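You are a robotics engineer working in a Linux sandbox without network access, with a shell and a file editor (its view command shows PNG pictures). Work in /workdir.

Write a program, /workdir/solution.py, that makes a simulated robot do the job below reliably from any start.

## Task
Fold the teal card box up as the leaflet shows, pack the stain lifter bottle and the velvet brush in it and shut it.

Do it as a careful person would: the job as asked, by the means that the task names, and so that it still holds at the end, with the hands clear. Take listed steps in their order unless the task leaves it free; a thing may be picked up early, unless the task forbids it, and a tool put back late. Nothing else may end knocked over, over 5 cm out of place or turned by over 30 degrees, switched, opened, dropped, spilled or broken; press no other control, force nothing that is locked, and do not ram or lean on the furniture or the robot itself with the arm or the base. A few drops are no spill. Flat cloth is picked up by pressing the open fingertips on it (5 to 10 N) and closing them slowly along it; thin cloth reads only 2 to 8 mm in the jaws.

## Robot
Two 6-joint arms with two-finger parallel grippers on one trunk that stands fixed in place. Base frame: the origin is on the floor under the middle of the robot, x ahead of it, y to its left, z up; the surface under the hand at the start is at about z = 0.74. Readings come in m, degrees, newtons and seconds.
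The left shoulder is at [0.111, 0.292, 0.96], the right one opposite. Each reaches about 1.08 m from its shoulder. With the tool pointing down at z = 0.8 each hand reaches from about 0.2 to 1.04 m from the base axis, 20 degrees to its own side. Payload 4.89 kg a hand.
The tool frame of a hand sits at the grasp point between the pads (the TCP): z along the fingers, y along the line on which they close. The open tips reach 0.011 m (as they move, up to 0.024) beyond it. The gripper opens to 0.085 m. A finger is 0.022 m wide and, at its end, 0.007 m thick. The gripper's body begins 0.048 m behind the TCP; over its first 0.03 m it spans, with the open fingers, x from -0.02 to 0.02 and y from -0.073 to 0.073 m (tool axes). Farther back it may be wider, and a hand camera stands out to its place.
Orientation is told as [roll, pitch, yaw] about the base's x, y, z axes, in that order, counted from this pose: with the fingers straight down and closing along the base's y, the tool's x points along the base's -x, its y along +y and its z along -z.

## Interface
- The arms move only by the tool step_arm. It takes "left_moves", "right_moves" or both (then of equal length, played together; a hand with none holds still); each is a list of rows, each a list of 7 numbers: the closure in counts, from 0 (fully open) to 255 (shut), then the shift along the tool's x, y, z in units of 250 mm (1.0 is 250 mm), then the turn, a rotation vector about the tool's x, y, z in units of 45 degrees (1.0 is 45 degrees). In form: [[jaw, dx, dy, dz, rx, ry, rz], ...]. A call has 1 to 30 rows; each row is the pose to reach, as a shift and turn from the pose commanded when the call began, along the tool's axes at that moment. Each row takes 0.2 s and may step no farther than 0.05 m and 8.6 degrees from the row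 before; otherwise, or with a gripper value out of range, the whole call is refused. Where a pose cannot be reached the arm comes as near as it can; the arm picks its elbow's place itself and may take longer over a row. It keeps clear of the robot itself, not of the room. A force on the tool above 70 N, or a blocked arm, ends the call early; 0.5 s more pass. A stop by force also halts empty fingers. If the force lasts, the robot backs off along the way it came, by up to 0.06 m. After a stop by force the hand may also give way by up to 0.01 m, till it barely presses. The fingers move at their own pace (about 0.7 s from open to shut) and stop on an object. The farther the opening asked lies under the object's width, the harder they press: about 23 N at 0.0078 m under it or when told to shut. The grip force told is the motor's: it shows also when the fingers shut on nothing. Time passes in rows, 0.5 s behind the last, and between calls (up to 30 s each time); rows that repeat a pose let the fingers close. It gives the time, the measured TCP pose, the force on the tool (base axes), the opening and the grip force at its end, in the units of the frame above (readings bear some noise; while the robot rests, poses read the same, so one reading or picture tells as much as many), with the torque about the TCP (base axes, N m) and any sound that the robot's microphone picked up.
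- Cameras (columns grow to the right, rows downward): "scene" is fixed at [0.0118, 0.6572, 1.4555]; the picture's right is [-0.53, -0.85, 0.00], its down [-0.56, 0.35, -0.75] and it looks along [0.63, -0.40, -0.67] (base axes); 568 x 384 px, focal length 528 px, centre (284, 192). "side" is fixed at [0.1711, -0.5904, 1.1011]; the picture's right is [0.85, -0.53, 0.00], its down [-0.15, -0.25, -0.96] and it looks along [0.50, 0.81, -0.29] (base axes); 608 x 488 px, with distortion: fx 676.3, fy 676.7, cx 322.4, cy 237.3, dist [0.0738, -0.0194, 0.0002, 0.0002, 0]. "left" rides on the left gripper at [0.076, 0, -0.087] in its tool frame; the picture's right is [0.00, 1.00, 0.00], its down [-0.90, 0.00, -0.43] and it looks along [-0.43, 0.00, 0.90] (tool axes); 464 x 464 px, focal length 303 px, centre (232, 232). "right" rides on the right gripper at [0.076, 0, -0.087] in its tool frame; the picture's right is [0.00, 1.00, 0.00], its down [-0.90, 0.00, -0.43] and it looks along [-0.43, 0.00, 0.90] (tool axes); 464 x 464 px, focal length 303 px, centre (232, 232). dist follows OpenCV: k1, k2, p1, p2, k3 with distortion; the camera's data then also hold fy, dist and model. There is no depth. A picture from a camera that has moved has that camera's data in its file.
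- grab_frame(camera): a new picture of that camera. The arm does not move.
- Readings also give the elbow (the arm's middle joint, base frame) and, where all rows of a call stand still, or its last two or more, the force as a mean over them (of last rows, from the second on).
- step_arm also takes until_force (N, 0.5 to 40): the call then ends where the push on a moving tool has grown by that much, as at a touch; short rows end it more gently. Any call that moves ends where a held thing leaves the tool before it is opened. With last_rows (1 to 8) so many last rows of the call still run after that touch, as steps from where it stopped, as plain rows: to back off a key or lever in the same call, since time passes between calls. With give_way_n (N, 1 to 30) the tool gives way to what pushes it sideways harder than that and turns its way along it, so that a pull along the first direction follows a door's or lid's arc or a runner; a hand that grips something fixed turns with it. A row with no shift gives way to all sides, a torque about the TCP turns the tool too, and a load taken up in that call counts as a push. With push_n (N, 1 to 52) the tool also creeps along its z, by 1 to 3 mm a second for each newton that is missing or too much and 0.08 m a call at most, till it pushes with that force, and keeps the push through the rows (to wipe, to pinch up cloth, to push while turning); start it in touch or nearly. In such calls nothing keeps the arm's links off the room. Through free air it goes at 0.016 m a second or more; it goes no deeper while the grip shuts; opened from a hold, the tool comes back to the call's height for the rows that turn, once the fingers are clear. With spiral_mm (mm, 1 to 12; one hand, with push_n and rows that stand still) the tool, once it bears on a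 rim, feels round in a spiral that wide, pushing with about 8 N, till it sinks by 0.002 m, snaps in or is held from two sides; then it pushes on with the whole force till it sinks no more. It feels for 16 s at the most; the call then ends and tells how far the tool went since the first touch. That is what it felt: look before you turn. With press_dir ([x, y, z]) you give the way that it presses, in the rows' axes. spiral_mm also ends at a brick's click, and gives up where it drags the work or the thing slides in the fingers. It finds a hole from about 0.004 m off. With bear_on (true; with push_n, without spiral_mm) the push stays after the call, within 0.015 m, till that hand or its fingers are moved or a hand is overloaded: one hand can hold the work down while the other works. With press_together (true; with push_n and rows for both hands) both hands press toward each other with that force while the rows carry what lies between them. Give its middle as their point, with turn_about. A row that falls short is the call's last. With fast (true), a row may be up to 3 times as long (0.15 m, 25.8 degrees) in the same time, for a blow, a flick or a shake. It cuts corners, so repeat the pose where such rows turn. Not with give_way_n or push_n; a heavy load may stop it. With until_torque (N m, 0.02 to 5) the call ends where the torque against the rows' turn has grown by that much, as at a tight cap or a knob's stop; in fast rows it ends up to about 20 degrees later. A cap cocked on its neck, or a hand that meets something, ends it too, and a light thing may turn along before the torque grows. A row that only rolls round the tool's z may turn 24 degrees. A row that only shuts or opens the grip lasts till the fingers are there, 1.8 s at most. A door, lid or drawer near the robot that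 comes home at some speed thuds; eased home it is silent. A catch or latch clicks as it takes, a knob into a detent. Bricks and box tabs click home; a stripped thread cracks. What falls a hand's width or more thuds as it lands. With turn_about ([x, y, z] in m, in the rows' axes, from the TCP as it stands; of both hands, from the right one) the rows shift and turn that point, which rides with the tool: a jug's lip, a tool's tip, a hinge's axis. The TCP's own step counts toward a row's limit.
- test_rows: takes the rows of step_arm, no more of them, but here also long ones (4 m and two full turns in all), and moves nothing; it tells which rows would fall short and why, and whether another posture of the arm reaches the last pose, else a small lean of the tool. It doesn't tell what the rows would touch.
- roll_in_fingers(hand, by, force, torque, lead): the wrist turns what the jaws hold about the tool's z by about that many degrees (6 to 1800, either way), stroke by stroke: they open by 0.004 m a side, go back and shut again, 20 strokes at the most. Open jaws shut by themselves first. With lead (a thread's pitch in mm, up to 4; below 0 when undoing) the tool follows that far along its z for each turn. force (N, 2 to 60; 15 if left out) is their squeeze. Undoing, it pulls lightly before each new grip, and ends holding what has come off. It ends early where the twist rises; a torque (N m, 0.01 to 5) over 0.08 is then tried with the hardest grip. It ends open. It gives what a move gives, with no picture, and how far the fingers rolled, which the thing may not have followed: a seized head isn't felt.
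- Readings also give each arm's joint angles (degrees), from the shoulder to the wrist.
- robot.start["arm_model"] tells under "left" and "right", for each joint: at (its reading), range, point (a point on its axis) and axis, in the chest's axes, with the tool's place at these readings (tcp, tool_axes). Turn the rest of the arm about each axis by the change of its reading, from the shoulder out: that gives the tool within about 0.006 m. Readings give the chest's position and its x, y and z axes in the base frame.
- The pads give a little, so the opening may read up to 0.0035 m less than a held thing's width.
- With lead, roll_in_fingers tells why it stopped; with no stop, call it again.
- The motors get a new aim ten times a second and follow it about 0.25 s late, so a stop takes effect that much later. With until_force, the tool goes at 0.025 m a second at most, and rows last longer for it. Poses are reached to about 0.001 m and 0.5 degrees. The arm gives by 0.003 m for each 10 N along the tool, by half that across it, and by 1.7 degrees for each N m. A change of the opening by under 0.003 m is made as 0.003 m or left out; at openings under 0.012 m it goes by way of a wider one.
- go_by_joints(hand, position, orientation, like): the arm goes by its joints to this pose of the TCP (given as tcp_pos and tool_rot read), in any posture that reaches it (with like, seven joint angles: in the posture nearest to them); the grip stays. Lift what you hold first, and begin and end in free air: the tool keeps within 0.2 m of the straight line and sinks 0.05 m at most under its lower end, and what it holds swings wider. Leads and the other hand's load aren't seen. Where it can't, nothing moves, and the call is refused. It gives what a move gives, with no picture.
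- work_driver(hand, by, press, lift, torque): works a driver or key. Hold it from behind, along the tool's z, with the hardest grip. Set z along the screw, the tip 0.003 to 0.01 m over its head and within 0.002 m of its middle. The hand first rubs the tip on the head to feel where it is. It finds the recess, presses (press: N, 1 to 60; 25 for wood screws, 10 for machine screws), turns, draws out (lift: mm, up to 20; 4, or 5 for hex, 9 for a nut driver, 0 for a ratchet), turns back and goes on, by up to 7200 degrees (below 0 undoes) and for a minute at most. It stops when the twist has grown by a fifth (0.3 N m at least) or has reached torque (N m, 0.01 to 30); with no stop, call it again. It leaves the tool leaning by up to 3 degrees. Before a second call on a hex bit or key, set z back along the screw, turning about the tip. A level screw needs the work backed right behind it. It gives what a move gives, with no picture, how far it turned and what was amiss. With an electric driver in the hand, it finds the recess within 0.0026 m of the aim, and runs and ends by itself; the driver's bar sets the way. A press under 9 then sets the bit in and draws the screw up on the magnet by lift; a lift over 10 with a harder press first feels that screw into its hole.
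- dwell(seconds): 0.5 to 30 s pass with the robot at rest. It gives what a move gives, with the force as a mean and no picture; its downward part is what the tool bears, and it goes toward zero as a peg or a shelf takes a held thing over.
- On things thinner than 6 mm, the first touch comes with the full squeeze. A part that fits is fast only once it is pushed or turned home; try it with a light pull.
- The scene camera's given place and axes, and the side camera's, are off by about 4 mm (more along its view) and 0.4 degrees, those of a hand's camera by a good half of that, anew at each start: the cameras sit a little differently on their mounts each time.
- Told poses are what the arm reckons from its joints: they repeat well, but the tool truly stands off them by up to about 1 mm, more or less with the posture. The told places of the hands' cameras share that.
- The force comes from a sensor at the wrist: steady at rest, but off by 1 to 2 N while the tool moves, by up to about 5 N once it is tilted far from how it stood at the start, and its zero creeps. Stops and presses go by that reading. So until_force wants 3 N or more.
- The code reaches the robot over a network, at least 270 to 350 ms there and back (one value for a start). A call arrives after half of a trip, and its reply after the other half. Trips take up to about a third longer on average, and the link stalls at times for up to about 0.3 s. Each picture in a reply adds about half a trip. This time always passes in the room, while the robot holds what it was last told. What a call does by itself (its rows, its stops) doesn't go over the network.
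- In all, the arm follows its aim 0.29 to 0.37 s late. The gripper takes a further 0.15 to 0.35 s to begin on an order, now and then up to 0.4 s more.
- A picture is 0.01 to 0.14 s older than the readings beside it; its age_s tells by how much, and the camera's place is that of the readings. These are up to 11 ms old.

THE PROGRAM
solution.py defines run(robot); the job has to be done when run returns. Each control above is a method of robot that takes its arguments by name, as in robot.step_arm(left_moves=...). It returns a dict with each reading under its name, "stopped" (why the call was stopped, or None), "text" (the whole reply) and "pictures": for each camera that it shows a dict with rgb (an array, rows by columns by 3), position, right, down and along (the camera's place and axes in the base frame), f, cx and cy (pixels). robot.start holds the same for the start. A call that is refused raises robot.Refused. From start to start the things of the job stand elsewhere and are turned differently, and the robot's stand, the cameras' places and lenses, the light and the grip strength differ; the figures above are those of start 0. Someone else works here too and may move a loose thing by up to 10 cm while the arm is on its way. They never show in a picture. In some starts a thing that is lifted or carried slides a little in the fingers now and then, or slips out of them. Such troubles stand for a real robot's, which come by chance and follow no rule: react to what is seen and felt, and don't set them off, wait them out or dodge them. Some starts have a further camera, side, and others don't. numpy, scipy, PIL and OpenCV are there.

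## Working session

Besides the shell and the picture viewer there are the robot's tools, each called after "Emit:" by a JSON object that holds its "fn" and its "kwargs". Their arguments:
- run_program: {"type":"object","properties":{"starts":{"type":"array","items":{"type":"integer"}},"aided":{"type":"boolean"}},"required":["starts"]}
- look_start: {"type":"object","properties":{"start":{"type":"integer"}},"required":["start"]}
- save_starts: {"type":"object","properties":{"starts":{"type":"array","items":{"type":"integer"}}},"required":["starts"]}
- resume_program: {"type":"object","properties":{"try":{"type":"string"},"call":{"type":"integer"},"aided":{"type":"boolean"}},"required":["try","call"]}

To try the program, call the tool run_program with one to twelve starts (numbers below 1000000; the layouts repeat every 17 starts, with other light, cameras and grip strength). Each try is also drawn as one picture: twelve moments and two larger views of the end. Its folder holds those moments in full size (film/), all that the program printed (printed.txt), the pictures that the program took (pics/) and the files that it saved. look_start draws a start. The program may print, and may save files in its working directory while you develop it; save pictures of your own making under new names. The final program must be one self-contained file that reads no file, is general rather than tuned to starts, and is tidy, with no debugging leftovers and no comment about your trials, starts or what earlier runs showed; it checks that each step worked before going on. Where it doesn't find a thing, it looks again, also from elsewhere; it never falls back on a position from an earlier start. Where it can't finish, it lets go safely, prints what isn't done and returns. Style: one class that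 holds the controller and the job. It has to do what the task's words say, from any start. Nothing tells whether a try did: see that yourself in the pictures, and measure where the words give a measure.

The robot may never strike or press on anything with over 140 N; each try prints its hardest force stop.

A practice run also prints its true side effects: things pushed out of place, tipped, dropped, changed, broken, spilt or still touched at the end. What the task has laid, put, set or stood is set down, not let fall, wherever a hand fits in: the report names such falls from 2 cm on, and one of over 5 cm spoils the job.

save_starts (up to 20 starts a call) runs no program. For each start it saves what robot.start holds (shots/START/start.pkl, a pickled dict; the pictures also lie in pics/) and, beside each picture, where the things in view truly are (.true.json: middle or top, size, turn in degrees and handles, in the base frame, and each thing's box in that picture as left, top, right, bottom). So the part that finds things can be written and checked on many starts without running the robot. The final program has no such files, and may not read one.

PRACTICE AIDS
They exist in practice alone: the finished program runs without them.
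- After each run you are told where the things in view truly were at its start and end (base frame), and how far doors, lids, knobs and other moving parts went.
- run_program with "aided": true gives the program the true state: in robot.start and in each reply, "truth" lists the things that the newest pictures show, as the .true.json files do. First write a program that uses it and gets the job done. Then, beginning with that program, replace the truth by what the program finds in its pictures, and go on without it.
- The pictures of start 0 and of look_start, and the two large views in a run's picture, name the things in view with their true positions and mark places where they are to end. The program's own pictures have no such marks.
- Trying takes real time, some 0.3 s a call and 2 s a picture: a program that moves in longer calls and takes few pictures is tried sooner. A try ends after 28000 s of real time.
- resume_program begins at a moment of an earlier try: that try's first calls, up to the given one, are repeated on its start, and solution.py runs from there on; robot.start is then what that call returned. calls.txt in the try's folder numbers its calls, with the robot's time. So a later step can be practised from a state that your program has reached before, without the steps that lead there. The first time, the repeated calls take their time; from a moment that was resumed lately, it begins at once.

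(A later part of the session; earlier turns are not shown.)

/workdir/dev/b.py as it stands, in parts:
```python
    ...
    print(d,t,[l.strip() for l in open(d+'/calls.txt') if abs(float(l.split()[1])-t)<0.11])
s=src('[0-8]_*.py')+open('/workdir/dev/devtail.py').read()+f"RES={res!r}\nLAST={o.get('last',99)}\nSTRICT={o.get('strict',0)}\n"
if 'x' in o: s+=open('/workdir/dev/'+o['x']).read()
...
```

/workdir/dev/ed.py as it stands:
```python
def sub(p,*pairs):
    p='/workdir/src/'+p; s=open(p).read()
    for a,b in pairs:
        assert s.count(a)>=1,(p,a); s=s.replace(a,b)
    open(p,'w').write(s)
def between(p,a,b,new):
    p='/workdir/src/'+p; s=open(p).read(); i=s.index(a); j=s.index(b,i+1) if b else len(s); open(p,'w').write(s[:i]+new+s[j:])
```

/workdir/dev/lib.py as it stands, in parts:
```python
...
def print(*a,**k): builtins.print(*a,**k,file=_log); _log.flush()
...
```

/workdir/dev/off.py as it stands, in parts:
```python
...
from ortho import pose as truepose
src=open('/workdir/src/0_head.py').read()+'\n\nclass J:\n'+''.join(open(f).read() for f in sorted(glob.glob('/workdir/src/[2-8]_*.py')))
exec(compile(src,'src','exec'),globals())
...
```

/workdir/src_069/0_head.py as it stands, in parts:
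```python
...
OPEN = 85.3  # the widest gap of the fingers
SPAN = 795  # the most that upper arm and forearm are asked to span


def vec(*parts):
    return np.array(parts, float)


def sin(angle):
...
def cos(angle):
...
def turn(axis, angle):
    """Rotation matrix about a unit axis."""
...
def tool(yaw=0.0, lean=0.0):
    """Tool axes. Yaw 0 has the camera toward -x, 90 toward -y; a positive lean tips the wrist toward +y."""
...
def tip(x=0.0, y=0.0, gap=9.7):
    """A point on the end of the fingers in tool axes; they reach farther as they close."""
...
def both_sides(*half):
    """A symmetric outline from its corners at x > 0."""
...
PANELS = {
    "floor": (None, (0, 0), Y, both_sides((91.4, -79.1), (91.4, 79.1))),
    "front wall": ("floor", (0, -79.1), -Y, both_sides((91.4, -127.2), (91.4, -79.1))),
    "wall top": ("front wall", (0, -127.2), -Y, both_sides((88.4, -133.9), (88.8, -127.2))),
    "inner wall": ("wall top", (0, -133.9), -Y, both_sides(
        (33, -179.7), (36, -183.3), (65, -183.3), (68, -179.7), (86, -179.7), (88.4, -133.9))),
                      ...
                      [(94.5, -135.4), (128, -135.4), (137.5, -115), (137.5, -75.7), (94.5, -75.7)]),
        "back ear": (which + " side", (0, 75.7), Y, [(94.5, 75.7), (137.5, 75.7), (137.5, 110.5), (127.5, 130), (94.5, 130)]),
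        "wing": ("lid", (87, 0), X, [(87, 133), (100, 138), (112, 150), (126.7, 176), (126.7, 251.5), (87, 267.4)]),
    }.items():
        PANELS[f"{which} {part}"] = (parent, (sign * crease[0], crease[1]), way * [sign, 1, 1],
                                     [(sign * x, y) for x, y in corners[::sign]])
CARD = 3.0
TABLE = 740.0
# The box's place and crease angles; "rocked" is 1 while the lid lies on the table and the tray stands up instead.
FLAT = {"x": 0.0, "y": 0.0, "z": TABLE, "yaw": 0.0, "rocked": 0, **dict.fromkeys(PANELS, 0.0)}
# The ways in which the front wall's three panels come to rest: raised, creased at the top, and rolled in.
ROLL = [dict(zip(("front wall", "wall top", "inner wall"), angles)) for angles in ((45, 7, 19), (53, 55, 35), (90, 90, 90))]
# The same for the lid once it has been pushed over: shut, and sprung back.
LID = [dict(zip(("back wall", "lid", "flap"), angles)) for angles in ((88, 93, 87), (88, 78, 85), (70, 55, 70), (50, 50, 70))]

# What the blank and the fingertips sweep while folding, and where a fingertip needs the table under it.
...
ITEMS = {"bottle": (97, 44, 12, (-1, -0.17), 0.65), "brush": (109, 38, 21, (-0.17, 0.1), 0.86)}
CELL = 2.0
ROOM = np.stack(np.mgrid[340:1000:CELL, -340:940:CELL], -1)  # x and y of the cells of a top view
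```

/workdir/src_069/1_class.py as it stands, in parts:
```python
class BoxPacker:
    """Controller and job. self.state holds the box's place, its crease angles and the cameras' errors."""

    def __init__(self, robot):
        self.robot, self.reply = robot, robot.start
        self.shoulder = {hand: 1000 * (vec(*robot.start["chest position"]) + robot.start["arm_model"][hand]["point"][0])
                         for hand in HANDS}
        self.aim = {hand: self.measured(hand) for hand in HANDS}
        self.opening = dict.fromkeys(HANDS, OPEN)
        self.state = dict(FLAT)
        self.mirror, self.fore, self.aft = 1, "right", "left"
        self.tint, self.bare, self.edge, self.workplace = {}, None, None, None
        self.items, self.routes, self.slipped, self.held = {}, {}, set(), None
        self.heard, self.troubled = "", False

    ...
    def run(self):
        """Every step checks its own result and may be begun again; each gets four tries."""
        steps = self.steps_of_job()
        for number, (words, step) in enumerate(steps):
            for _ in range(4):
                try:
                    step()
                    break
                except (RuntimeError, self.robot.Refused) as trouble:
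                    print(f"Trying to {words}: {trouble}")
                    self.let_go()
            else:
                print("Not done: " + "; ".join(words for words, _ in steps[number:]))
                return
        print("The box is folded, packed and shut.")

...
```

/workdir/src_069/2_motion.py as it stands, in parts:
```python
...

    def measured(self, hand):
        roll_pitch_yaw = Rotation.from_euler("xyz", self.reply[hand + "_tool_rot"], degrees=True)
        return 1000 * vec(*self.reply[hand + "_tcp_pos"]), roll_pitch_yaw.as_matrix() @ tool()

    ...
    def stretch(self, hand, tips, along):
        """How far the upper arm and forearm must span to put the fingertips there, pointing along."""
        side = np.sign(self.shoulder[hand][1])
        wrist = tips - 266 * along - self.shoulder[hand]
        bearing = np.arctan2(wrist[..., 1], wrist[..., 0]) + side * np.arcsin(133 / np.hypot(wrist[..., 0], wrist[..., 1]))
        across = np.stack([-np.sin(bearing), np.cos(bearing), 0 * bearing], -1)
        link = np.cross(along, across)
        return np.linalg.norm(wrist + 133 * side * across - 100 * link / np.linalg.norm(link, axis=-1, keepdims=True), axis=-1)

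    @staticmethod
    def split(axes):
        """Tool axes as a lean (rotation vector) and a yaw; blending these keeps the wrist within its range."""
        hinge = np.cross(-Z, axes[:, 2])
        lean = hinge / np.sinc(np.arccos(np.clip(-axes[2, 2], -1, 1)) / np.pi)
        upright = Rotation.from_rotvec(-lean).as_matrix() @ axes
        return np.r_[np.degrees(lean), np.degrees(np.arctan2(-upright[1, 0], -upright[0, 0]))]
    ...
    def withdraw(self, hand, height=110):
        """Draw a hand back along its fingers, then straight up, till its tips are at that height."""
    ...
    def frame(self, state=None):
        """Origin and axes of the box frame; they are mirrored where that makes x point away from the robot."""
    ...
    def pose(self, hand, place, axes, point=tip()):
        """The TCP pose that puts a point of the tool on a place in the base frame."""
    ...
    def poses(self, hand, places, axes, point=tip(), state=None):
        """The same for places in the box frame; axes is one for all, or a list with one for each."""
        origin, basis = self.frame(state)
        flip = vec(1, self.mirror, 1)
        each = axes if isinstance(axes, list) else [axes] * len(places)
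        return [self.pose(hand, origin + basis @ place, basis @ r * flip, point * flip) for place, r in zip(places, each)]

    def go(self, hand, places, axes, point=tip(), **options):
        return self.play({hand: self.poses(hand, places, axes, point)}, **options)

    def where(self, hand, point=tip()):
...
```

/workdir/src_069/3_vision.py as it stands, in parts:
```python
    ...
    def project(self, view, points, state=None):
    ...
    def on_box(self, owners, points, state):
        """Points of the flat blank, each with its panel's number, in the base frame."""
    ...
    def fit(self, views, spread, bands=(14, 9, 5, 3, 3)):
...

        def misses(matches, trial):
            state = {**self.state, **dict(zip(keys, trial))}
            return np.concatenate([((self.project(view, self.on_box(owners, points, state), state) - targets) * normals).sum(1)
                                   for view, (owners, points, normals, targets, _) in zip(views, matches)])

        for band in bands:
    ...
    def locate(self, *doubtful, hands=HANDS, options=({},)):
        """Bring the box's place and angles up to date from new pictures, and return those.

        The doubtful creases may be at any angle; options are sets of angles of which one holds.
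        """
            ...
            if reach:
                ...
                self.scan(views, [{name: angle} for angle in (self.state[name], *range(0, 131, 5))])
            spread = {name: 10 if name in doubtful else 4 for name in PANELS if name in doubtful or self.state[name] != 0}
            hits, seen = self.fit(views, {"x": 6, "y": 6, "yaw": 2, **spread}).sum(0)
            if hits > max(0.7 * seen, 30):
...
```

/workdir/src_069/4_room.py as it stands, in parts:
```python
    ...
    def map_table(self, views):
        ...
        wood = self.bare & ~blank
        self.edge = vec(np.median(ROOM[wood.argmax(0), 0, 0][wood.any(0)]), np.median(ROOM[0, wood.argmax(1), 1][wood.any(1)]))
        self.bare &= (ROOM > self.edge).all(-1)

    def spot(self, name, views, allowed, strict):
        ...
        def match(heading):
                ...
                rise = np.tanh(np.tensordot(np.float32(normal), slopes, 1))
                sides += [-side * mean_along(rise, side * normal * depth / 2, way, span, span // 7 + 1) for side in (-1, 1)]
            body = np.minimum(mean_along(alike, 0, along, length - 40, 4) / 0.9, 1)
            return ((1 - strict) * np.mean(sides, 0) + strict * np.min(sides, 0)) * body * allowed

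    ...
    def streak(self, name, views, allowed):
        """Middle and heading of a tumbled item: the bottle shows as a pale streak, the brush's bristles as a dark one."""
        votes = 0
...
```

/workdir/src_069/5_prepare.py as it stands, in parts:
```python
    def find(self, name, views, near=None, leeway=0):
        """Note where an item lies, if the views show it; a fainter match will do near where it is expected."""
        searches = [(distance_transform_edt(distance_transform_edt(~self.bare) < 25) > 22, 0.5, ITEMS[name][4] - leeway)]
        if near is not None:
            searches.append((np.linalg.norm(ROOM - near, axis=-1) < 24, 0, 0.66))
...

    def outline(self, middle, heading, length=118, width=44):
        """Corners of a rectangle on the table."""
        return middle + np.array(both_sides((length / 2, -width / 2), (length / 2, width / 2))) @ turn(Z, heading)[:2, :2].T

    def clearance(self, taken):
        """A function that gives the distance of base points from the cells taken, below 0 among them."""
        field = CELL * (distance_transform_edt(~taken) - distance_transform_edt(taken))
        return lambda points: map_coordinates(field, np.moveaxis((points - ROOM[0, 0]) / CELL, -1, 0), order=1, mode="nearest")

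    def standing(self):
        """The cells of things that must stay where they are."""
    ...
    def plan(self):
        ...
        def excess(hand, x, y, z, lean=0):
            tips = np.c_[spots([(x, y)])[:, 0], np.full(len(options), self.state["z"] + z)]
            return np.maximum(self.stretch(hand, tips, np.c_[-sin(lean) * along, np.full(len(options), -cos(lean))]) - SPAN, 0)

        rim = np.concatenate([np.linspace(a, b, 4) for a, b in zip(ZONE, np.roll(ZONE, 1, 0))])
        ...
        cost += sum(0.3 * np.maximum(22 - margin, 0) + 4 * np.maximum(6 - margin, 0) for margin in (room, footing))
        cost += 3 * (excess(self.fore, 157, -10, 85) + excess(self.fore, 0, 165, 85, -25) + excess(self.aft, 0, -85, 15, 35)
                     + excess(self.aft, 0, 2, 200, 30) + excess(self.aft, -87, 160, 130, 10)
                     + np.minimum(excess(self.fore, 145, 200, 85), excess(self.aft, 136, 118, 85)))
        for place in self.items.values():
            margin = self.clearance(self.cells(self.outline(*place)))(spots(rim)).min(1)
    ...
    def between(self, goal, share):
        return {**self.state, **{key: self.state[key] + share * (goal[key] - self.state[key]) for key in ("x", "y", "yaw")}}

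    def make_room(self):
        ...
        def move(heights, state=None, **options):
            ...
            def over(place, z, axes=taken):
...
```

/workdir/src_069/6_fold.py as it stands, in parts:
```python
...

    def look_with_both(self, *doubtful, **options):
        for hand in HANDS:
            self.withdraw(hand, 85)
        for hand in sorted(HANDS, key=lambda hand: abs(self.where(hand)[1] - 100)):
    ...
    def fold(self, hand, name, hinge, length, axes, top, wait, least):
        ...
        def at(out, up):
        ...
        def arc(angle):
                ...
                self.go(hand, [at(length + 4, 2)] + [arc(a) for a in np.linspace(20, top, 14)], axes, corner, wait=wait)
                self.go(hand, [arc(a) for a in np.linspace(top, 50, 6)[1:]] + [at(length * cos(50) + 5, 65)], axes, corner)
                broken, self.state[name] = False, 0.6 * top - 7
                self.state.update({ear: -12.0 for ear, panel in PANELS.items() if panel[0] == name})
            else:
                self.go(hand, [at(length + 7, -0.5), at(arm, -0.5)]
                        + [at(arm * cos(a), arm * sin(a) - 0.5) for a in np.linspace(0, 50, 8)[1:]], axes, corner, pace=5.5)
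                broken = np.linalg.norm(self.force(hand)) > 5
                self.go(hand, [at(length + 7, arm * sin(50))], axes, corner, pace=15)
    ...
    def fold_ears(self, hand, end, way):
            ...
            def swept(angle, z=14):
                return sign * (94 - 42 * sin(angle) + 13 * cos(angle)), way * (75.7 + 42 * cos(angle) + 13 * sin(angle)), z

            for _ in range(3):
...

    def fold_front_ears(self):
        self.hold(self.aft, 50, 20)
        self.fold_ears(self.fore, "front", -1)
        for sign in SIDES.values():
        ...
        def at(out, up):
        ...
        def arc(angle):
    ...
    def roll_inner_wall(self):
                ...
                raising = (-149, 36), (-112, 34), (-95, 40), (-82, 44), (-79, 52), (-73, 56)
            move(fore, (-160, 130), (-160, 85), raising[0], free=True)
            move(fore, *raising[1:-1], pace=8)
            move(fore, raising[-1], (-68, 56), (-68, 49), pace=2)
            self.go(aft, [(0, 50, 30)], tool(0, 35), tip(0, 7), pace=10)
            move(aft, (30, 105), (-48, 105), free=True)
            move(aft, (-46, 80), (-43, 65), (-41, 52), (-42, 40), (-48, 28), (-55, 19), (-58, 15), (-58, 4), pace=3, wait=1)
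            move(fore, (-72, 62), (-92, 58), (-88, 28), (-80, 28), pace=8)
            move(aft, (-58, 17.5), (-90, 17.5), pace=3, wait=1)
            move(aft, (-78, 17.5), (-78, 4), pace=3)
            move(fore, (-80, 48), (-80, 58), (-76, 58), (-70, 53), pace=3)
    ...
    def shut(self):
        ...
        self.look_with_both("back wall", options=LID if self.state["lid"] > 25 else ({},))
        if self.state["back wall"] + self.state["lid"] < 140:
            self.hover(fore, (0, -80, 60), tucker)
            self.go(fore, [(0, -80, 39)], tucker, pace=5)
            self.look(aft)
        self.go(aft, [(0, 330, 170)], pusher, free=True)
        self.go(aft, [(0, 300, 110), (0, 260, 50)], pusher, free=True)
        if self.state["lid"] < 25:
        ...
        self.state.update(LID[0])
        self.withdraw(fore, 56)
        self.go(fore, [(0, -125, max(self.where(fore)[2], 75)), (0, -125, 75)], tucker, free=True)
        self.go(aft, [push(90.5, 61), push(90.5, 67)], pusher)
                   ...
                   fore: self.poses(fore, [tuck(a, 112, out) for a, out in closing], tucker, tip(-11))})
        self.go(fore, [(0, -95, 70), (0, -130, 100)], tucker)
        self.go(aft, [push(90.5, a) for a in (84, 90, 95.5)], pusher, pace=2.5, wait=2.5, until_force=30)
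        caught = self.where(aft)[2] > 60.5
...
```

```bash
cd /workdir && cat > /tmp/tidy.py <<'E'
import sys; sys.path.insert(0,'/workdir/dev')
from ed import *
sub('0_head.py',
 ('''        "back ear": (which + " side", (0, 75.7), Y, [(94.5, 75.7), (137.5, 75.7), (137.5, 110.5), (127.5, 130), (94.5, 130)]),
''','''        "back ear": (which + " side", (0, 75.7), Y,
                     [(94.5, 75.7), (137.5, 75.7), (137.5, 110.5), (127.5, 130), (94.5, 130)]),
'''),
 ('''ROLL = [dict(zip(("front wall", "wall top", "inner wall"), angles)) for angles in (''','''ROLL = [dict(zip(("front wall", "wall top", "inner wall"), angles))
        for angles in ('''),
 ('''LID = [dict(zip(("back wall", "lid", "flap"), angles)) for angles in (''','''LID = [dict(zip(("back wall", "lid", "flap"), angles))
       for angles in ('''),
 ('''SPAN = 795  # the most that upper arm and forearm are asked to span
''','''SPAN = 795  # the most that upper arm and forearm are asked to span
CARD = 3.0  # the card's thickness
TABLE = 740.0  # the table's height until it has been felt
'''),
 ('''CARD = 3.0
TABLE = 740.0
# The box's''','''
# The box's'''),
 ('''def vec(*parts):
''','''def vec(*parts):
'''),
)
sub('1_class.py',
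 ('''    """Controller and job. self.state holds the box's place, its crease angles and the cameras' errors."""
''','''    """Controller and job.

    self.state holds the box's place, its crease angles and the cameras' errors. The "fore" hand is the one
    at the box's front wall, the "aft" hand the one at its lid.
    """
'''),
 ('''except (RuntimeError, self.robot.Refused) as trouble:
                    print(f"Trying''','''except (RuntimeError, ValueError, self.robot.Refused) as trouble:
                    print(f"Trying'''),
)
sub('2_motion.py',
 ('''        bearing = np.arctan2(wrist[..., 1], wrist[..., 0]) + side * np.arcsin(133 / np.hypot(wrist[..., 0], wrist[..., 1]))
''','''        x, y = wrist[..., 0], wrist[..., 1]
        bearing = np.arctan2(y, x) + side * np.arcsin(133 / np.hypot(x, y))
'''),
 ('''        return np.linalg.norm(wrist + 133 * side * across - 100 * link / np.linalg.norm(link, axis=-1, keepdims=True), axis=-1)
''','''        link = link / np.linalg.norm(link, axis=-1, keepdims=True)
        return np.linalg.norm(wrist + 133 * side * across - 100 * link, axis=-1)
'''),
 ('''        return [self.pose(hand, origin + basis @ place, basis @ r * flip, point * flip) for place, r in zip(places, each)]
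''','''        return [self.pose(hand, origin + basis @ p, basis @ r * flip, point * flip) for p, r in zip(places, each)]
'''),
 ('''    def measured(self, hand):
''','''    def measured(self, hand):
        """Place and axes of a hand's TCP as last read."""
'''),
 ('''    def go(self, hand, places, axes, point=tip(), **options):
''','''    def go(self, hand, places, axes, point=tip(), **options):
        """Move a point of the tool through places in the box frame."""
'''),
)
sub('3_vision.py',
 ('''        def misses(matches, trial):
            state = {**self.state, **dict(zip(keys, trial))}
            return np.concatenate([((self.project(view, self.on_box(owners, points, state), state) - targets) * normals).sum(1)
                                   for view, (owners, points, normals, targets, _) in zip(views, matches)])
''','''        def misses(matches, guess):
            state = {**self.state, **dict(zip(keys, guess))}
            return np.concatenate(
                [((self.project(view, self.on_box(owners, points, state), state) - targets) * normals).sum(1)
                 for view, (owners, points, normals, targets, _) in zip(views, matches)])
'''),
 ('''            spread = {name: 10 if name in doubtful else 4 for name in PANELS if name in doubtful or self.state[name] != 0}
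''','''            spread = {name: 10 if name in doubtful else 4 for name in PANELS if name in doubtful or self.state[name]}
'''),
)
sub('4_room.py',
 ('''        self.edge = vec(np.median(ROOM[wood.argmax(0), 0, 0][wood.any(0)]), np.median(ROOM[0, wood.argmax(1), 1][wood.any(1)]))
''','''        self.edge = vec(np.median(ROOM[wood.argmax(0), 0, 0][wood.any(0)]),
                        np.median(ROOM[0, wood.argmax(1), 1][wood.any(1)]))
'''),
 ('''span // 7 + 1) for side in (-1, 1)]''','''span // 7 + 1)
                          for side in (-1, 1)]'''),
 ('''"""Middle and heading of a tumbled item: the bottle shows as a pale streak, the brush's bristles as a dark one."""''',
  '''"""Middle and heading of a tumbled item: the bottle shows as a pale streak, the brush as a dark one."""'''),
)
sub('5_prepare.py',
 ('''        searches = [(distance_transform_edt(distance_transform_edt(~self.bare) < 25) > 22, 0.5, ITEMS[name][4] - leeway)]
''','''        table = distance_transform_edt(distance_transform_edt(~self.bare) < 25) > 22
        searches = [(table, 0.5, ITEMS[name][4] - leeway)]
'''),
 ('''    def outline(self, middle, heading, length=118, width=44):
        """Corners of a rectangle on the table."""
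        return middle + np.array(both_sides((length / 2, -width / 2), (length / 2, width / 2))) @ turn(Z, heading)[:2, :2].T
''','''    @staticmethod
    def outline(middle, heading, length=118, width=44):
        """Corners of a rectangle on the table."""
        corners = np.array(both_sides((length / 2, -width / 2), (length / 2, width / 2)))
        return middle + corners @ turn(Z, heading)[:2, :2].T
'''),
 ('''    def clearance(self, taken):''','''    @staticmethod
    def clearance(taken):'''),
 ('''        return lambda points: map_coordinates(field, np.moveaxis((points - ROOM[0, 0]) / CELL, -1, 0), order=1, mode="nearest")
''','''        return lambda points: map_coordinates(field, np.moveaxis((points - ROOM[0, 0]) / CELL, -1, 0),
                                              order=1, mode="nearest")
'''),
 ('''            return np.maximum(self.stretch(hand, tips, np.c_[-sin(lean) * along, np.full(len(options), -cos(lean))]) - SPAN, 0)
''','''            fingers = np.c_[-sin(lean) * along, np.full(len(options), -cos(lean))]
            return np.maximum(self.stretch(hand, tips, fingers) - SPAN, 0)
'''),
 ('''        cost += 3 * (excess(self.fore, 157, -10, 85) + excess(self.fore, 0, 165, 85, -25) + excess(self.aft, 0, -85, 15, 35)
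                     + excess(self.aft, 0, 2, 200, 30) + excess(self.aft, -87, 160, 130, 10)
''','''        cost += 3 * (excess(self.fore, 157, -10, 85) + excess(self.fore, 0, 165, 85, -25)
                     + excess(self.aft, 0, -85, 15, 35) + excess(self.aft, 0, 2, 200, 30)
                     + excess(self.aft, -87, 160, 130, 10)
'''),
 ('''        return {**self.state, **{key: self.state[key] + share * (goal[key] - self.state[key]) for key in ("x", "y", "yaw")}}
''','''        """The state with the box moved that share of the way to the goal."""
        moved = {key: self.state[key] + share * (goal[key] - self.state[key]) for key in ("x", "y", "yaw")}
        return {**self.state, **moved}
'''),
)
sub('6_fold.py',
 ('''                self.go(hand, [arc(a) for a in np.linspace(top, 50, 6)[1:]] + [at(length * cos(50) + 5, 65)], axes, corner)
''','''                back = [arc(a) for a in np.linspace(top, 50, 6)[1:]]
                self.go(hand, back + [at(length * cos(50) + 5, 65)], axes, corner)
'''),
 ('''                self.go(hand, [at(length + 7, -0.5), at(arm, -0.5)]
                        + [at(arm * cos(a), arm * sin(a) - 0.5) for a in np.linspace(0, 50, 8)[1:]], axes, corner, pace=5.5)
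''','''                rising = [at(arm * cos(a), arm * sin(a) - 0.5) for a in np.linspace(0, 50, 8)]
                self.go(hand, [at(length + 7, -0.5)] + rising, axes, corner, pace=5.5)
'''),
 ('''                return sign * (94 - 42 * sin(angle) + 13 * cos(angle)), way * (75.7 + 42 * cos(angle) + 13 * sin(angle)), z
''','''                return (sign * (94 - 42 * sin(angle) + 13 * cos(angle)),
                        way * (75.7 + 42 * cos(angle) + 13 * sin(angle)), z)
'''),
 ('''            move(fore, (-160, 130), (-160, 85), raising[0], free=True)
''','''            # Stand the front wall up and crease its top.
            move(fore, (-160, 130), (-160, 85), raising[0], free=True)
'''),
 ('''            self.go(aft, [(0, 50, 30)], tool(0, 35), tip(0, 7), pace=10)
''','''            # Roll the inner wall down into the tray.
            self.go(aft, [(0, 50, 30)], tool(0, 35), tip(0, 7), pace=10)
'''),
 ('''            move(aft, (-46, 80), (-43, 65), (-41, 52), (-42, 40), (-48, 28), (-55, 19), (-58, 15), (-58, 4), pace=3, wait=1)
''','''            move(aft, (-46, 80), (-43, 65), (-41, 52), (-42, 40), (-48, 28), (-55, 19), (-58, 15), (-58, 4),
                 pace=3, wait=1)
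            # Squeeze the two walls together, then press on their top so that the tabs go into their slots.
'''),
 ('''    def fold_front_ears(self):
''','''    def fold_front_ears(self):
        """Turn the ears in, then nudge both sides square so that the inner wall can pass between them."""
'''),
 ('''    def look_with_both(self, *doubtful, **options):
''','''    def look_with_both(self, *doubtful, **options):
        """Let the box go and look at it with both hands."""
'''),
 ('''        self.go(aft, [(0, 330, 170)], pusher, free=True)
''','''        # Stand the back wall up and bring the lid over.
        self.go(aft, [(0, 330, 170)], pusher, free=True)
'''),
 ('''        self.withdraw(fore, 56)
''','''        # Bend the flap in and lead it down behind the front wall.
        self.withdraw(fore, 56)
'''),
 ('''        self.go(fore, [(0, -95, 70), (0, -130, 100)], tucker)
''','''        # Press the lid home; it stops short if the flap has caught on the wall.
        self.go(fore, [(0, -95, 70), (0, -130, 100)], tucker)
'''),
 ('''        if self.state["back wall"] + self.state["lid"] < 140:
''','''        if self.state["back wall"] + self.state["lid"] < 140:  # The fore hand keeps the tray from sliding away.
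'''),
)
E
python3 /tmp/tidy.py && python3 dev/b.py final && python3 dev/lint.py && python3 -c "
import solution; print('ok')" && grep -n 'self.state\[name\] != 0\|or self.state\[name\]' solution.py
```

```text
unused def __init__
[]
[]
['__init__', 'steps_of_job', 'force', 'gap', 'grip', 'project', 'silhouette', 'fold_sides', 'fold_back_ears', 'fold_lid']
ok
470:            spread = {name: 10 if name in doubtful else 4 for name in PANELS if name in doubtful or self.state[name]}
954:            if broken or self.state[name] > 50 or attempt % 4 == 3:
```

```bash
cd /workdir && python3 - <<'E'
import sys; sys.path.insert(0,'/workdir/dev')
from ed import *
sub('6_fold.py',('Turn the ears in, then nudge both sides square so that the inner wall can pass between them.','Turn the ears in, then nudge both sides back to square.'))
E
python3 dev/b.py final && python3 dev/lint.py && md5sum solution.py && wc -l solution.py && python3 -c "
import random; random.seed(5)
print([ (lambda k:k*17+l)(random.randrange(1200,50000)) for l in (3,5,7,9,11,13,15,0,1,2,4,6,8,10,12,14,16)])"
```

```text
unused def __init__
[]
[]
['__init__', 'steps_of_job', 'force', 'gap', 'grip', 'project', 'silhouette', 'fold_sides', 'fold_back_ears', 'fold_lid']
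d762d87040283bd61079f8e8ba0d0966  solution.py
1204 solution.py
[714377, 304985, 846828, 419841, 789644, 844726, 746842, 610912, 52701, 539157, 297861, 743433, 78174, 195153, 146535, 434619, 542996]
```

Emit:
{"fn": "run_program", "kwargs": {"starts": [714377,304985,846828,419841,789644,844726,746842,610912,52701,539157]}}

```text
start 714377: the program ran to its end; ended at 910 s after 397 calls; force stops 1, the hardest at 70 N; side effects: none; picture: runs/070_start714377/film.png
truly, at the start (base frame, m): teal card box middle [0.679, 0.272, 0.741], turned -158.0 degrees; stain lifter bottle middle [0.78, 0.526, 0.75], turned -53.0 degrees; teal card box inside top [0.679, 0.27, 0.743], turned -158.0 degrees; velvet brush middle [0.554, -0.04, 0.751], turned -93.0 degrees; teal card box right front ear middle [0.532, 0.326, 0.741], turned to -0.0 degrees (shut 90.0, open 0.0); teal card box right lid wing middle [0.657, 0.043, 0.741], turned to 0.0 degrees (shut 90.0, open 0.0); teal card box inner wall middle [0.62, 0.418, 0.741], turned to 0.0 degrees (shut 90.0, open 0.0); teal card box wall top middle [0.63, 0.393, 0.741], turned to -0.0 degrees (shut 90.0, open 0.0); teal card box right back ear middle [0.61, 0.133, 0.741], turned to 0.0 degrees (shut 90.0, open 0.0); teal card box front wall middle [0.64, 0.368, 0.741], turned to -0.0 degrees (shut 90.0, open 0.0); teal card box lid middle [0.753, 0.085, 0.741], turned to 0.0 degrees (shut 90.0, open 0.0); teal card box right side middle [0.571, 0.229, 0.741], turned to 0.0 degrees (shut 90.0, open 0.0); teal card box lid flap middle [0.788, -0.002, 0.741], turned to 0.0 degrees (shut 90.0, open 0.0); teal card box back wall middle [0.717, 0.176, 0.741], turned to -0.0 degrees (shut 90.0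, open 0.0); teal card box left front ear middle [0.747, 0.412, 0.741], turned to -0.0 degrees (shut 90.0, open 0.0); scrap tray middle [0.535, 0.765, 0.755], turned -90.0 degrees
truly, at the end (base frame, m): teal card box middle [0.659, 0.323, 0.741], turned -163.0 degrees; stain lifter bottle middle [0.691, 0.33, 0.753], turned -74.0 degrees; teal card box inside top [0.66, 0.321, 0.743], turned -163.0 degrees; velvet brush middle [0.629, 0.308, 0.754], turned -74.0 degrees; teal card box lid middle [0.661, 0.317, 0.786], turned to 93.7 degrees (shut 90.0, open 0.0); teal card box wall top middle [0.638, 0.395, 0.789], turned to 92.1 degrees (shut 90.0, open 0.0); teal card box inner wall middle [0.639, 0.392, 0.766], turned to 87.0 degrees (shut 90.0, open 0.0); teal card box back wall middle [0.682, 0.246, 0.766], turned to 88.8 degrees (shut 90.0, open 0.0); teal card box lid flap middle [0.64, 0.388, 0.763], turned to 86.2 degrees (shut 90.0, open 0.0); teal card box left lid wing middle [0.743, 0.343, 0.768], turned to 93.5 degrees (shut 90.0, open 0.0); teal card box front wall middle [0.637, 0.399, 0.766], turned to 89.4 degrees (shut 90.0, open 0.0); teal card box right lid wing middle [0.577, 0.294, 0.768], turned to 89.8 degrees (shut 90.0, open 0.0); teal card box left side middle [0.747, 0.349, 0.766], turned to 89.5 degrees (shut 90.0, open 0.0); teal card box right side middle [0.572, 0.296, 0.766], turned to 89.5 degrees (shut 90.0, open 0.0); teal card box left back ear middle [0.743, 0.268, 0.766], turned to 89.5 degrees (shut 90.0, open 0.0); teal card box right back ear middle [0.619, 0.231, 0.766], turned to 89.5 degrees (shut 90.0, open 0.0)
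truly, parts that move: teal card box right front ear turns from 90 (shut) to 0 (open) degrees: -0 at the start, -45.2 to 158.3 on the way, 89.6 at the end; teal card box right lid wing turns from 90 (shut) to 0 (open) degrees: 0 at the start, 0 to 162.8 on the way, 89.8 at the end; teal card box inner wall turns from 90 (shut) to 0 (open) degrees: 0 at the start, 0 to 102.4 on the way, 87 at the end; teal card box wall top turns from 90 (shut) to 0 (open) degrees: -0 at the start, -0.1 to 96.9 on the way, 92.1 at the end; teal card box right back ear turns from 90 (shut) to 0 (open) degrees: 0 at the start, -45.1 to 160.6 on the way, 89.5 at the end; teal card box front wall turns from 90 (shut) to 0 (open) degrees: -0 at the start, -0.1 to 90.7 on the way, 89.4 at the end; teal card box lid turns from 90 (shut) to 0 (open) degrees: 0 at the start, -0.9 to 93.7 on the way, 93.7 at the end; teal card box right side turns from 90 (shut) to 0 (open) degrees: 0 at the start, 0 to 150.9 on the way, 89.5 at the end
Trying to roll the inner wall over till it clicks: stopped in row 4 (left hand): the force on the tool passed its limit at 70 N (the readings are from after the stop); the commanded pose is now the measured one
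Trying to roll the inner wall over till it clicks: the box doesn't look as expected
The box is folded, packed and shut.

start 304985: the program ran to its end; ended at 799 s after 329 calls; force stops 0; side effects: none; picture: runs/070_start304985/film.png
truly, at the start (base frame, m): teal card box middle [0.593, 0.325, 0.741], turned 170.0 degrees; stain lifter bottle middle [0.621, 0.587, 0.75], turned 18.0 degrees; teal card box inside top [0.593, 0.324, 0.743], turned 170.0 degrees; velvet brush middle [0.583, -0.055, 0.751], turned -119.0 degrees; teal card box lid flap middle [0.544, 0.035, 0.741], turned to 0.0 degrees (shut 90.0, open 0.0); teal card box lid middle [0.559, 0.127, 0.741], turned to 0.0 degrees (shut 90.0, open 0.0); teal card box right front ear middle [0.497, 0.448, 0.741], turned to -0.0 degrees (shut 90.0, open 0.0); teal card box left lid wing middle [0.663, 0.106, 0.741], turned to 0.0 degrees (shut 90.0, open 0.0); teal card box inner wall middle [0.62, 0.481, 0.741], turned to 0.0 degrees (shut 90.0, open 0.0); teal card box wall top middle [0.615, 0.454, 0.741], turned to -0.0 degrees (shut 90.0, open 0.0); teal card box right lid wing middle [0.455, 0.142, 0.741], turned to 0.0 degrees (shut 90.0, open 0.0); teal card box front wall middle [0.611, 0.427, 0.741], turned to -0.0 degrees (shut 90.0, open 0.0); scrap tray middle [0.535, 0.765, 0.755], turned -90.0 degrees; teal card box back wall middle [0.576, 0.224, 0.741], turned to -0.0 degrees (shut 90.0, open 0.0); teal card box left back ear middle [0.69, 0.205, 0.741], turned to 0.0 degrees (shut 90.0, open 0.0); teal card box right side middle [0.479, 0.345, 0.741], turned to 0.0 degrees (shut 90.0, open 0.0)
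truly, at the end (base frame, m): teal card box middle [0.612, 0.305, 0.741], turned 179.0 degrees; stain lifter bottle middle [0.644, 0.302, 0.753], turned 89.0 degrees; teal card box inside top [0.612, 0.304, 0.743], turned 179.0 degrees; velvet brush middle [0.576, 0.303, 0.754], turned -92.0 degrees; teal card box lid middle [0.612, 0.3, 0.786], turned to 92.6 degrees (shut 90.0, open 0.0); teal card box wall top middle [0.614, 0.381, 0.789], turned to 91.7 degrees (shut 90.0, open 0.0); teal card box inner wall middle [0.614, 0.378, 0.766], turned to 87.5 degrees (shut 90.0, open 0.0); teal card box lid flap middle [0.614, 0.374, 0.763], turned to 87.6 degrees (shut 90.0, open 0.0); teal card box back wall middle [0.61, 0.226, 0.766], turned to 90.0 degrees (shut 90.0, open 0.0); teal card box front wall middle [0.614, 0.385, 0.766], turned to 89.4 degrees (shut 90.0, open 0.0); teal card box left lid wing middle [0.698, 0.301, 0.768], turned to 94.2 degrees (shut 90.0, open 0.0); teal card box right lid wing middle [0.525, 0.304, 0.768], turned to 89.8 degrees (shut 90.0, open 0.0); teal card box right side middle [0.52, 0.307, 0.766], turned to 89.5 degrees (shut 90.0, open 0.0); teal card box left side middle [0.704, 0.303, 0.766], turned to 89.5 degrees (shut 90.0, open 0.0); teal card box right back ear middle [0.546, 0.231, 0.766], turned to 90.2 degrees (shut 90.0, open 0.0); teal card box left back ear middle [0.675, 0.228, 0.766], turned to 89.6 degrees (shut 90.0, open 0.0)
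truly, parts that move: teal card box lid flap turns from 90 (shut) to 0 (open) degrees: 0 at the start, 0 to 117.4 on the way, 87.6 at the end; teal card box lid turns from 90 (shut) to 0 (open) degrees: 0 at the start, -1.9 to 92.6 on the way, 92.6 at the end; teal card box right front ear turns from 90 (shut) to 0 (open) degrees: -0 at the start, -32.6 to 159.3 on the way, 89.6 at the end; teal card box left lid wing turns from 90 (shut) to 0 (open) degrees: 0 at the start, 0 to 162.1 on the way, 94.2 at the end; teal card box inner wall turns from 90 (shut) to 0 (open) degrees: 0 at the start, 0 to 101.5 on the way, 87.5 at the end; teal card box wall top turns from 90 (shut) to 0 (open) degrees: -0 at the start, -0.2 to 96.4 on the way, 91.7 at the end; teal card box right lid wing turns from 90 (shut) to 0 (open) degrees: 0 at the start, 0 to 161 on the way, 89.8 at the end; teal card box front wall turns from 90 (shut) to 0 (open) degrees: -0 at the start, -0.1 to 90.6 on the way, 89.4 at the end
The box is folded, packed and shut.

start 846828: the program ran to its end; ended at 858 s after 358 calls; force stops 0; side effects: none; picture: runs/070_start846828/film.png
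truly, at the start (base frame, m): teal card box middle [0.617, 0.4, 0.741], turned -170.0 degrees; stain lifter bottle middle [0.718, 0.719, 0.75], turned -94.0 degrees; teal card box inside top [0.618, 0.399, 0.743], turned -170.0 degrees; velvet brush middle [0.732, -0.019, 0.751], turned -27.0 degrees; teal card box right front ear middle [0.485, 0.484, 0.741], turned to -0.0 degrees (shut 90.0, open 0.0); teal card box inner wall middle [0.59, 0.556, 0.741], turned to 0.0 degrees (shut 90.0, open 0.0); teal card box wall top middle [0.595, 0.529, 0.741], turned to -0.0 degrees (shut 90.0, open 0.0); teal card box front wall middle [0.6, 0.502, 0.741], turned to -0.0 degrees (shut 90.0, open 0.0); teal card box right lid wing middle [0.548, 0.181, 0.741], turned to 0.0 degrees (shut 90.0, open 0.0); teal card box right side middle [0.503, 0.381, 0.741], turned to 0.0 degrees (shut 90.0, open 0.0); teal card box lid flap middle [0.668, 0.11, 0.741], turned to 0.0 degrees (shut 90.0, open 0.0); teal card box right back ear middle [0.521, 0.279, 0.741], turned to 0.0 degrees (shut 90.0, open 0.0); teal card box left front ear middle [0.713, 0.524, 0.741], turned to -0.0 degrees (shut 90.0, open 0.0); teal card box lid middle [0.652, 0.202, 0.741], turned to 0.0 degrees (shut 90.0, open 0.0); scrap tray middle [0.535, 0.815, 0.755], turned -90.0 degrees; teal card box left side middle [0.731, 0.42, 0.741], turned to 0.0 degrees (shut 90.0, open 0.0)
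truly, at the end (base frame, m): teal card box middle [0.619, 0.356, 0.741], turned 180.0 degrees; stain lifter bottle middle [0.651, 0.351, 0.753], turned -90.0 degrees; teal card box inside top [0.619, 0.355, 0.743], turned 180.0 degrees; velvet brush middle [0.59, 0.341, 0.754], turned 89.0 degrees; teal card box lid middle [0.619, 0.35, 0.786], turned to 94.2 degrees (shut 90.0, open 0.0); teal card box wall top middle [0.62, 0.432, 0.789], turned to 91.7 degrees (shut 90.0, open 0.0); teal card box inner wall middle [0.62, 0.428, 0.766], turned to 87.4 degrees (shut 90.0, open 0.0); teal card box lid flap middle [0.62, 0.424, 0.763], turned to 85.6 degrees (shut 90.0, open 0.0); teal card box back wall middle [0.619, 0.276, 0.766], turned to 88.3 degrees (shut 90.0, open 0.0); teal card box left lid wing middle [0.706, 0.352, 0.768], turned to 92.9 degrees (shut 90.0, open 0.0); teal card box front wall middle [0.62, 0.436, 0.766], turned to 89.4 degrees (shut 90.0, open 0.0); teal card box right lid wing middle [0.532, 0.352, 0.768], turned to 89.1 degrees (shut 90.0, open 0.0); teal card box right side middle [0.528, 0.357, 0.766], turned to 89.6 degrees (shut 90.0, open 0.0); teal card box left side middle [0.711, 0.356, 0.766], turned to 89.6 degrees (shut 90.0, open 0.0); teal card box right back ear middle [0.554, 0.281, 0.766], turned to 89.5 degrees (shut 90.0, open 0.0); teal card box left back ear middle [0.684, 0.28, 0.766], turned to 89.5 degrees (shut 90.0, open 0.0)
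truly, parts that move: teal card box right front ear turns from 90 (shut) to 0 (open) degrees: -0 at the start, -50 to 159.4 on the way, 89.6 at the end; teal card box inner wall turns from 90 (shut) to 0 (open) degrees: 0 at the start, 0 to 103.4 on the way, 87.4 at the end; teal card box wall top turns from 90 (shut) to 0 (open) degrees: -0 at the start, -0.2 to 97.1 on the way, 91.7 at the end; teal card box front wall turns from 90 (shut) to 0 (open) degrees: -0 at the start, -0.1 to 90.7 on the way, 89.4 at the end; teal card box right lid wing turns from 90 (shut) to 0 (open) degrees: 0 at the start, 0 to 161.8 on the way, 89.1 at the end; teal card box right side turns from 90 (shut) to 0 (open) degrees: 0 at the start, 0 to 152.3 on the way, 89.6 at the end; teal card box lid flap turns from 90 (shut) to 0 (open) degrees: 0 at the start, -0.1 to 121.9 on the way, 85.6 at the end; teal card box right back ear turns from 90 (shut) to 0 (open) degrees: 0 at the start, -50 to 161.1 on the way, 89.5 at the end
The box is folded, packed and shut.

start 419841: the program ran to its end; ended at 756 s after 314 calls; force stops 0; side effects: none; picture: runs/070_start419841/film.png
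truly, at the start (base frame, m): teal card box middle [0.634, 0.361, 0.741], turned 172.0 degrees; stain lifter bottle middle [0.601, 0.624, 0.75], turned -142.0 degrees; teal card box inside top [0.634, 0.359, 0.743], turned 172.0 degrees; velvet brush middle [0.552, -0.036, 0.751], turned 10.0 degrees; teal card box right front ear middle [0.534, 0.48, 0.741], turned to -0.0 degrees (shut 90.0, open 0.0); teal card box right side middle [0.52, 0.376, 0.741], turned to 0.0 degrees (shut 90.0, open 0.0); teal card box front wall middle [0.648, 0.463, 0.741], turned to -0.0 degrees (shut 90.0, open 0.0); teal card box wall top middle [0.652, 0.49, 0.741], turned to -0.0 degrees (shut 90.0, open 0.0); teal card box inner wall middle [0.655, 0.517, 0.741], turned to 0.0 degrees (shut 90.0, open 0.0); teal card box right back ear middle [0.506, 0.274, 0.741], turned to 0.0 degrees (shut 90.0, open 0.0); teal card box lid flap middle [0.595, 0.069, 0.741], turned to 0.0 degrees (shut 90.0, open 0.0); teal card box right lid wing middle [0.502, 0.172, 0.741], turned to 0.0 degrees (shut 90.0, open 0.0); teal card box lid middle [0.607, 0.161, 0.741], turned to 0.0 degrees (shut 90.0, open 0.0); scrap tray middle [0.535, 0.765, 0.755], turned -90.0 degrees; teal card box back wall middle [0.62, 0.258, 0.741], turned to -0.0 degrees (shut 90.0, open 0.0); teal card box left lid wing middle [0.711, 0.144, 0.741], turned to 0.0 degrees (shut 90.0, open 0.0)
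truly, at the end (base frame, m): teal card box middle [0.634, 0.332, 0.741], turned -171.0 degrees; stain lifter bottle middle [0.666, 0.335, 0.753], turned 99.0 degrees; teal card box inside top [0.634, 0.33, 0.743], turned -171.0 degrees; velvet brush middle [0.6, 0.323, 0.754], turned 98.0 degrees; teal card box lid middle [0.635, 0.326, 0.786], turned to 93.4 degrees (shut 90.0, open 0.0); teal card box wall top middle [0.622, 0.407, 0.79], turned to 90.5 degrees (shut 90.0, open 0.0); teal card box inner wall middle [0.623, 0.403, 0.766], turned to 88.6 degrees (shut 90.0, open 0.0); teal card box lid flap middle [0.624, 0.4, 0.763], turned to 86.6 degrees (shut 90.0, open 0.0); teal card box back wall middle [0.646, 0.254, 0.766], turned to 89.2 degrees (shut 90.0, open 0.0); teal card box front wall middle [0.622, 0.411, 0.766], turned to 89.4 degrees (shut 90.0, open 0.0); teal card box right lid wing middle [0.548, 0.316, 0.768], turned to 89.1 degrees (shut 90.0, open 0.0); teal card box left lid wing middle [0.72, 0.342, 0.768], turned to 92.6 degrees (shut 90.0, open 0.0); teal card box right side middle [0.543, 0.318, 0.766], turned to 89.5 degrees (shut 90.0, open 0.0); teal card box left side middle [0.724, 0.346, 0.766], turned to 89.5 degrees (shut 90.0, open 0.0); teal card box right front ear middle [0.561, 0.398, 0.766], turned to 89.6 degrees (shut 90.0, open 0.0); teal card box left front ear middle [0.684, 0.416, 0.766], turned to 89.6 degrees (shut 90.0, open 0.0)
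truly, parts that move: teal card box right front ear turns from 90 (shut) to 0 (open) degrees: -0 at the start, -43.2 to 159.8 on the way, 89.6 at the end; teal card box right side turns from 90 (shut) to 0 (open) degrees: 0 at the start, 0 to 150.4 on the way, 89.5 at the end; teal card box front wall turns from 90 (shut) to 0 (open) degrees: -0 at the start, -0.1 to 90.6 on the way, 89.4 at the end; teal card box wall top turns from 90 (shut) to 0 (open) degrees: -0 at the start, -0.2 to 91 on the way, 90.5 at the end; teal card box inner wall turns from 90 (shut) to 0 (open) degrees: 0 at the start, 0 to 105.8 on the way, 88.6 at the end; teal card box right back ear turns from 90 (shut) to 0 (open) degrees: 0 at the start, -43.1 to 160.4 on the way, 89.5 at the end; teal card box lid flap turns from 90 (shut) to 0 (open) degrees: 0 at the start, 0 to 117.7 on the way, 86.6 at the end; teal card box right lid wing turns from 90 (shut) to 0 (open) degrees: 0 at the start, 0 to 162.5 on the way, 89.1 at the end
The box is folded, packed and shut.

start 789644: the program ran to its end; ended at 826 s after 348 calls; force stops 0; side effects: none; picture: runs/070_start789644/film.png
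truly, at the start (base frame, m): teal card box middle [0.722, 0.258, 0.741], turned 10.0 degrees; stain lifter bottle middle [0.608, 0.609, 0.75], turned -7.0 degrees; teal card box inside top [0.722, 0.259, 0.743], turned 10.0 degrees; velvet brush middle [0.738, -0.035, 0.751], turned 38.0 degrees; teal card box left lid wing middle [0.583, 0.441, 0.741], turned to 0.0 degrees (shut 90.0, open 0.0); teal card box left back ear middle [0.591, 0.339, 0.741], turned to 0.0 degrees (shut 90.0, open 0.0); teal card box left side middle [0.609, 0.238, 0.741], turned to 0.0 degrees (shut 90.0, open 0.0); teal card box lid middle [0.688, 0.456, 0.741], turned to 0.0 degrees (shut 90.0, open 0.0); teal card box left front ear middle [0.627, 0.134, 0.741], turned to -0.0 degrees (shut 90.0, open 0.0); teal card box back wall middle [0.705, 0.359, 0.741], turned to -0.0 degrees (shut 90.0, open 0.0); teal card box lid flap middle [0.671, 0.548, 0.741], turned to 0.0 degrees (shut 90.0, open 0.0); teal card box inner wall middle [0.75, 0.102, 0.741], turned to 0.0 degrees (shut 90.0, open 0.0); teal card box wall top middle [0.745, 0.129, 0.741], turned to -0.0 degrees (shut 90.0, open 0.0); teal card box front wall middle [0.74, 0.156, 0.741], turned to -0.0 degrees (shut 90.0, open 0.0)
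truly, at the end (base frame, m): teal card box middle [0.614, 0.175, 0.741], turned -12.0 degrees; stain lifter bottle middle [0.647, 0.174, 0.753], turned 78.0 degrees; teal card box inside top [0.615, 0.177, 0.743], turned -12.0 degrees; velvet brush middle [0.581, 0.186, 0.754], turned 78.0 degrees; teal card box lid middle [0.616, 0.182, 0.786], turned to 94.6 degrees (shut 90.0, open 0.0); teal card box wall top middle [0.599, 0.101, 0.789], turned to 91.0 degrees (shut 90.0, open 0.0); teal card box inner wall middle [0.599, 0.104, 0.766], turned to 88.2 degrees (shut 90.0, open 0.0); teal card box back wall middle [0.631, 0.253, 0.766], turned to 88.0 degrees (shut 90.0, open 0.0); teal card box lid flap middle [0.6, 0.109, 0.763], turned to 85.2 degrees (shut 90.0, open 0.0); teal card box left lid wing middle [0.53, 0.197, 0.768], turned to 89.8 degrees (shut 90.0, open 0.0); teal card box right lid wing middle [0.699, 0.161, 0.768], turned to 93.0 degrees (shut 90.0, open 0.0); teal card box front wall middle [0.598, 0.097, 0.766], turned to 89.4 degrees (shut 90.0, open 0.0); teal card box left side middle [0.525, 0.194, 0.766], turned to 89.6 degrees (shut 90.0, open 0.0); teal card box right side middle [0.704, 0.156, 0.766], turned to 89.6 degrees (shut 90.0, open 0.0); teal card box left back ear middle [0.567, 0.263, 0.766], turned to 89.4 degrees (shut 90.0, open 0.0); teal card box right back ear middle [0.693, 0.236, 0.766], turned to 89.4 degrees (shut 90.0, open 0.0)
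truly, parts that move: teal card box left lid wing turns from 90 (shut) to 0 (open) degrees: 0 at the start, 0 to 162.5 on the way, 89.8 at the end; teal card box left back ear turns from 90 (shut) to 0 (open) degrees: 0 at the start, -28.3 to 159.4 on the way, 89.4 at the end; teal card box left side turns from 90 (shut) to 0 (open) degrees: 0 at the start, 0 to 146.9 on the way, 89.6 at the end; teal card box lid turns from 90 (shut) to 0 (open) degrees: 0 at the start, -1.1 to 94.6 on the way, 94.6 at the end; teal card box left front ear turns from 90 (shut) to 0 (open) degrees: -0 at the start, -28.3 to 159.2 on the way, 89.6 at the end; teal card box back wall turns from 90 (shut) to 0 (open) degrees: -0 at the start, -0 to 91.4 on the way, 88 at the end; teal card box lid flap turns from 90 (shut) to 0 (open) degrees: 0 at the start, 0 to 117.7 on the way, 85.2 at the end; teal card box inner wall turns from 90 (shut) to 0 (open) degrees: 0 at the start, 0 to 104.3 on the way, 88.2 at the end
The box is folded, packed and shut.

start 844726: the program ran to its end; ended at 815 s after 344 calls; force stops 0; side effects: none; picture: runs/070_start844726/film.png
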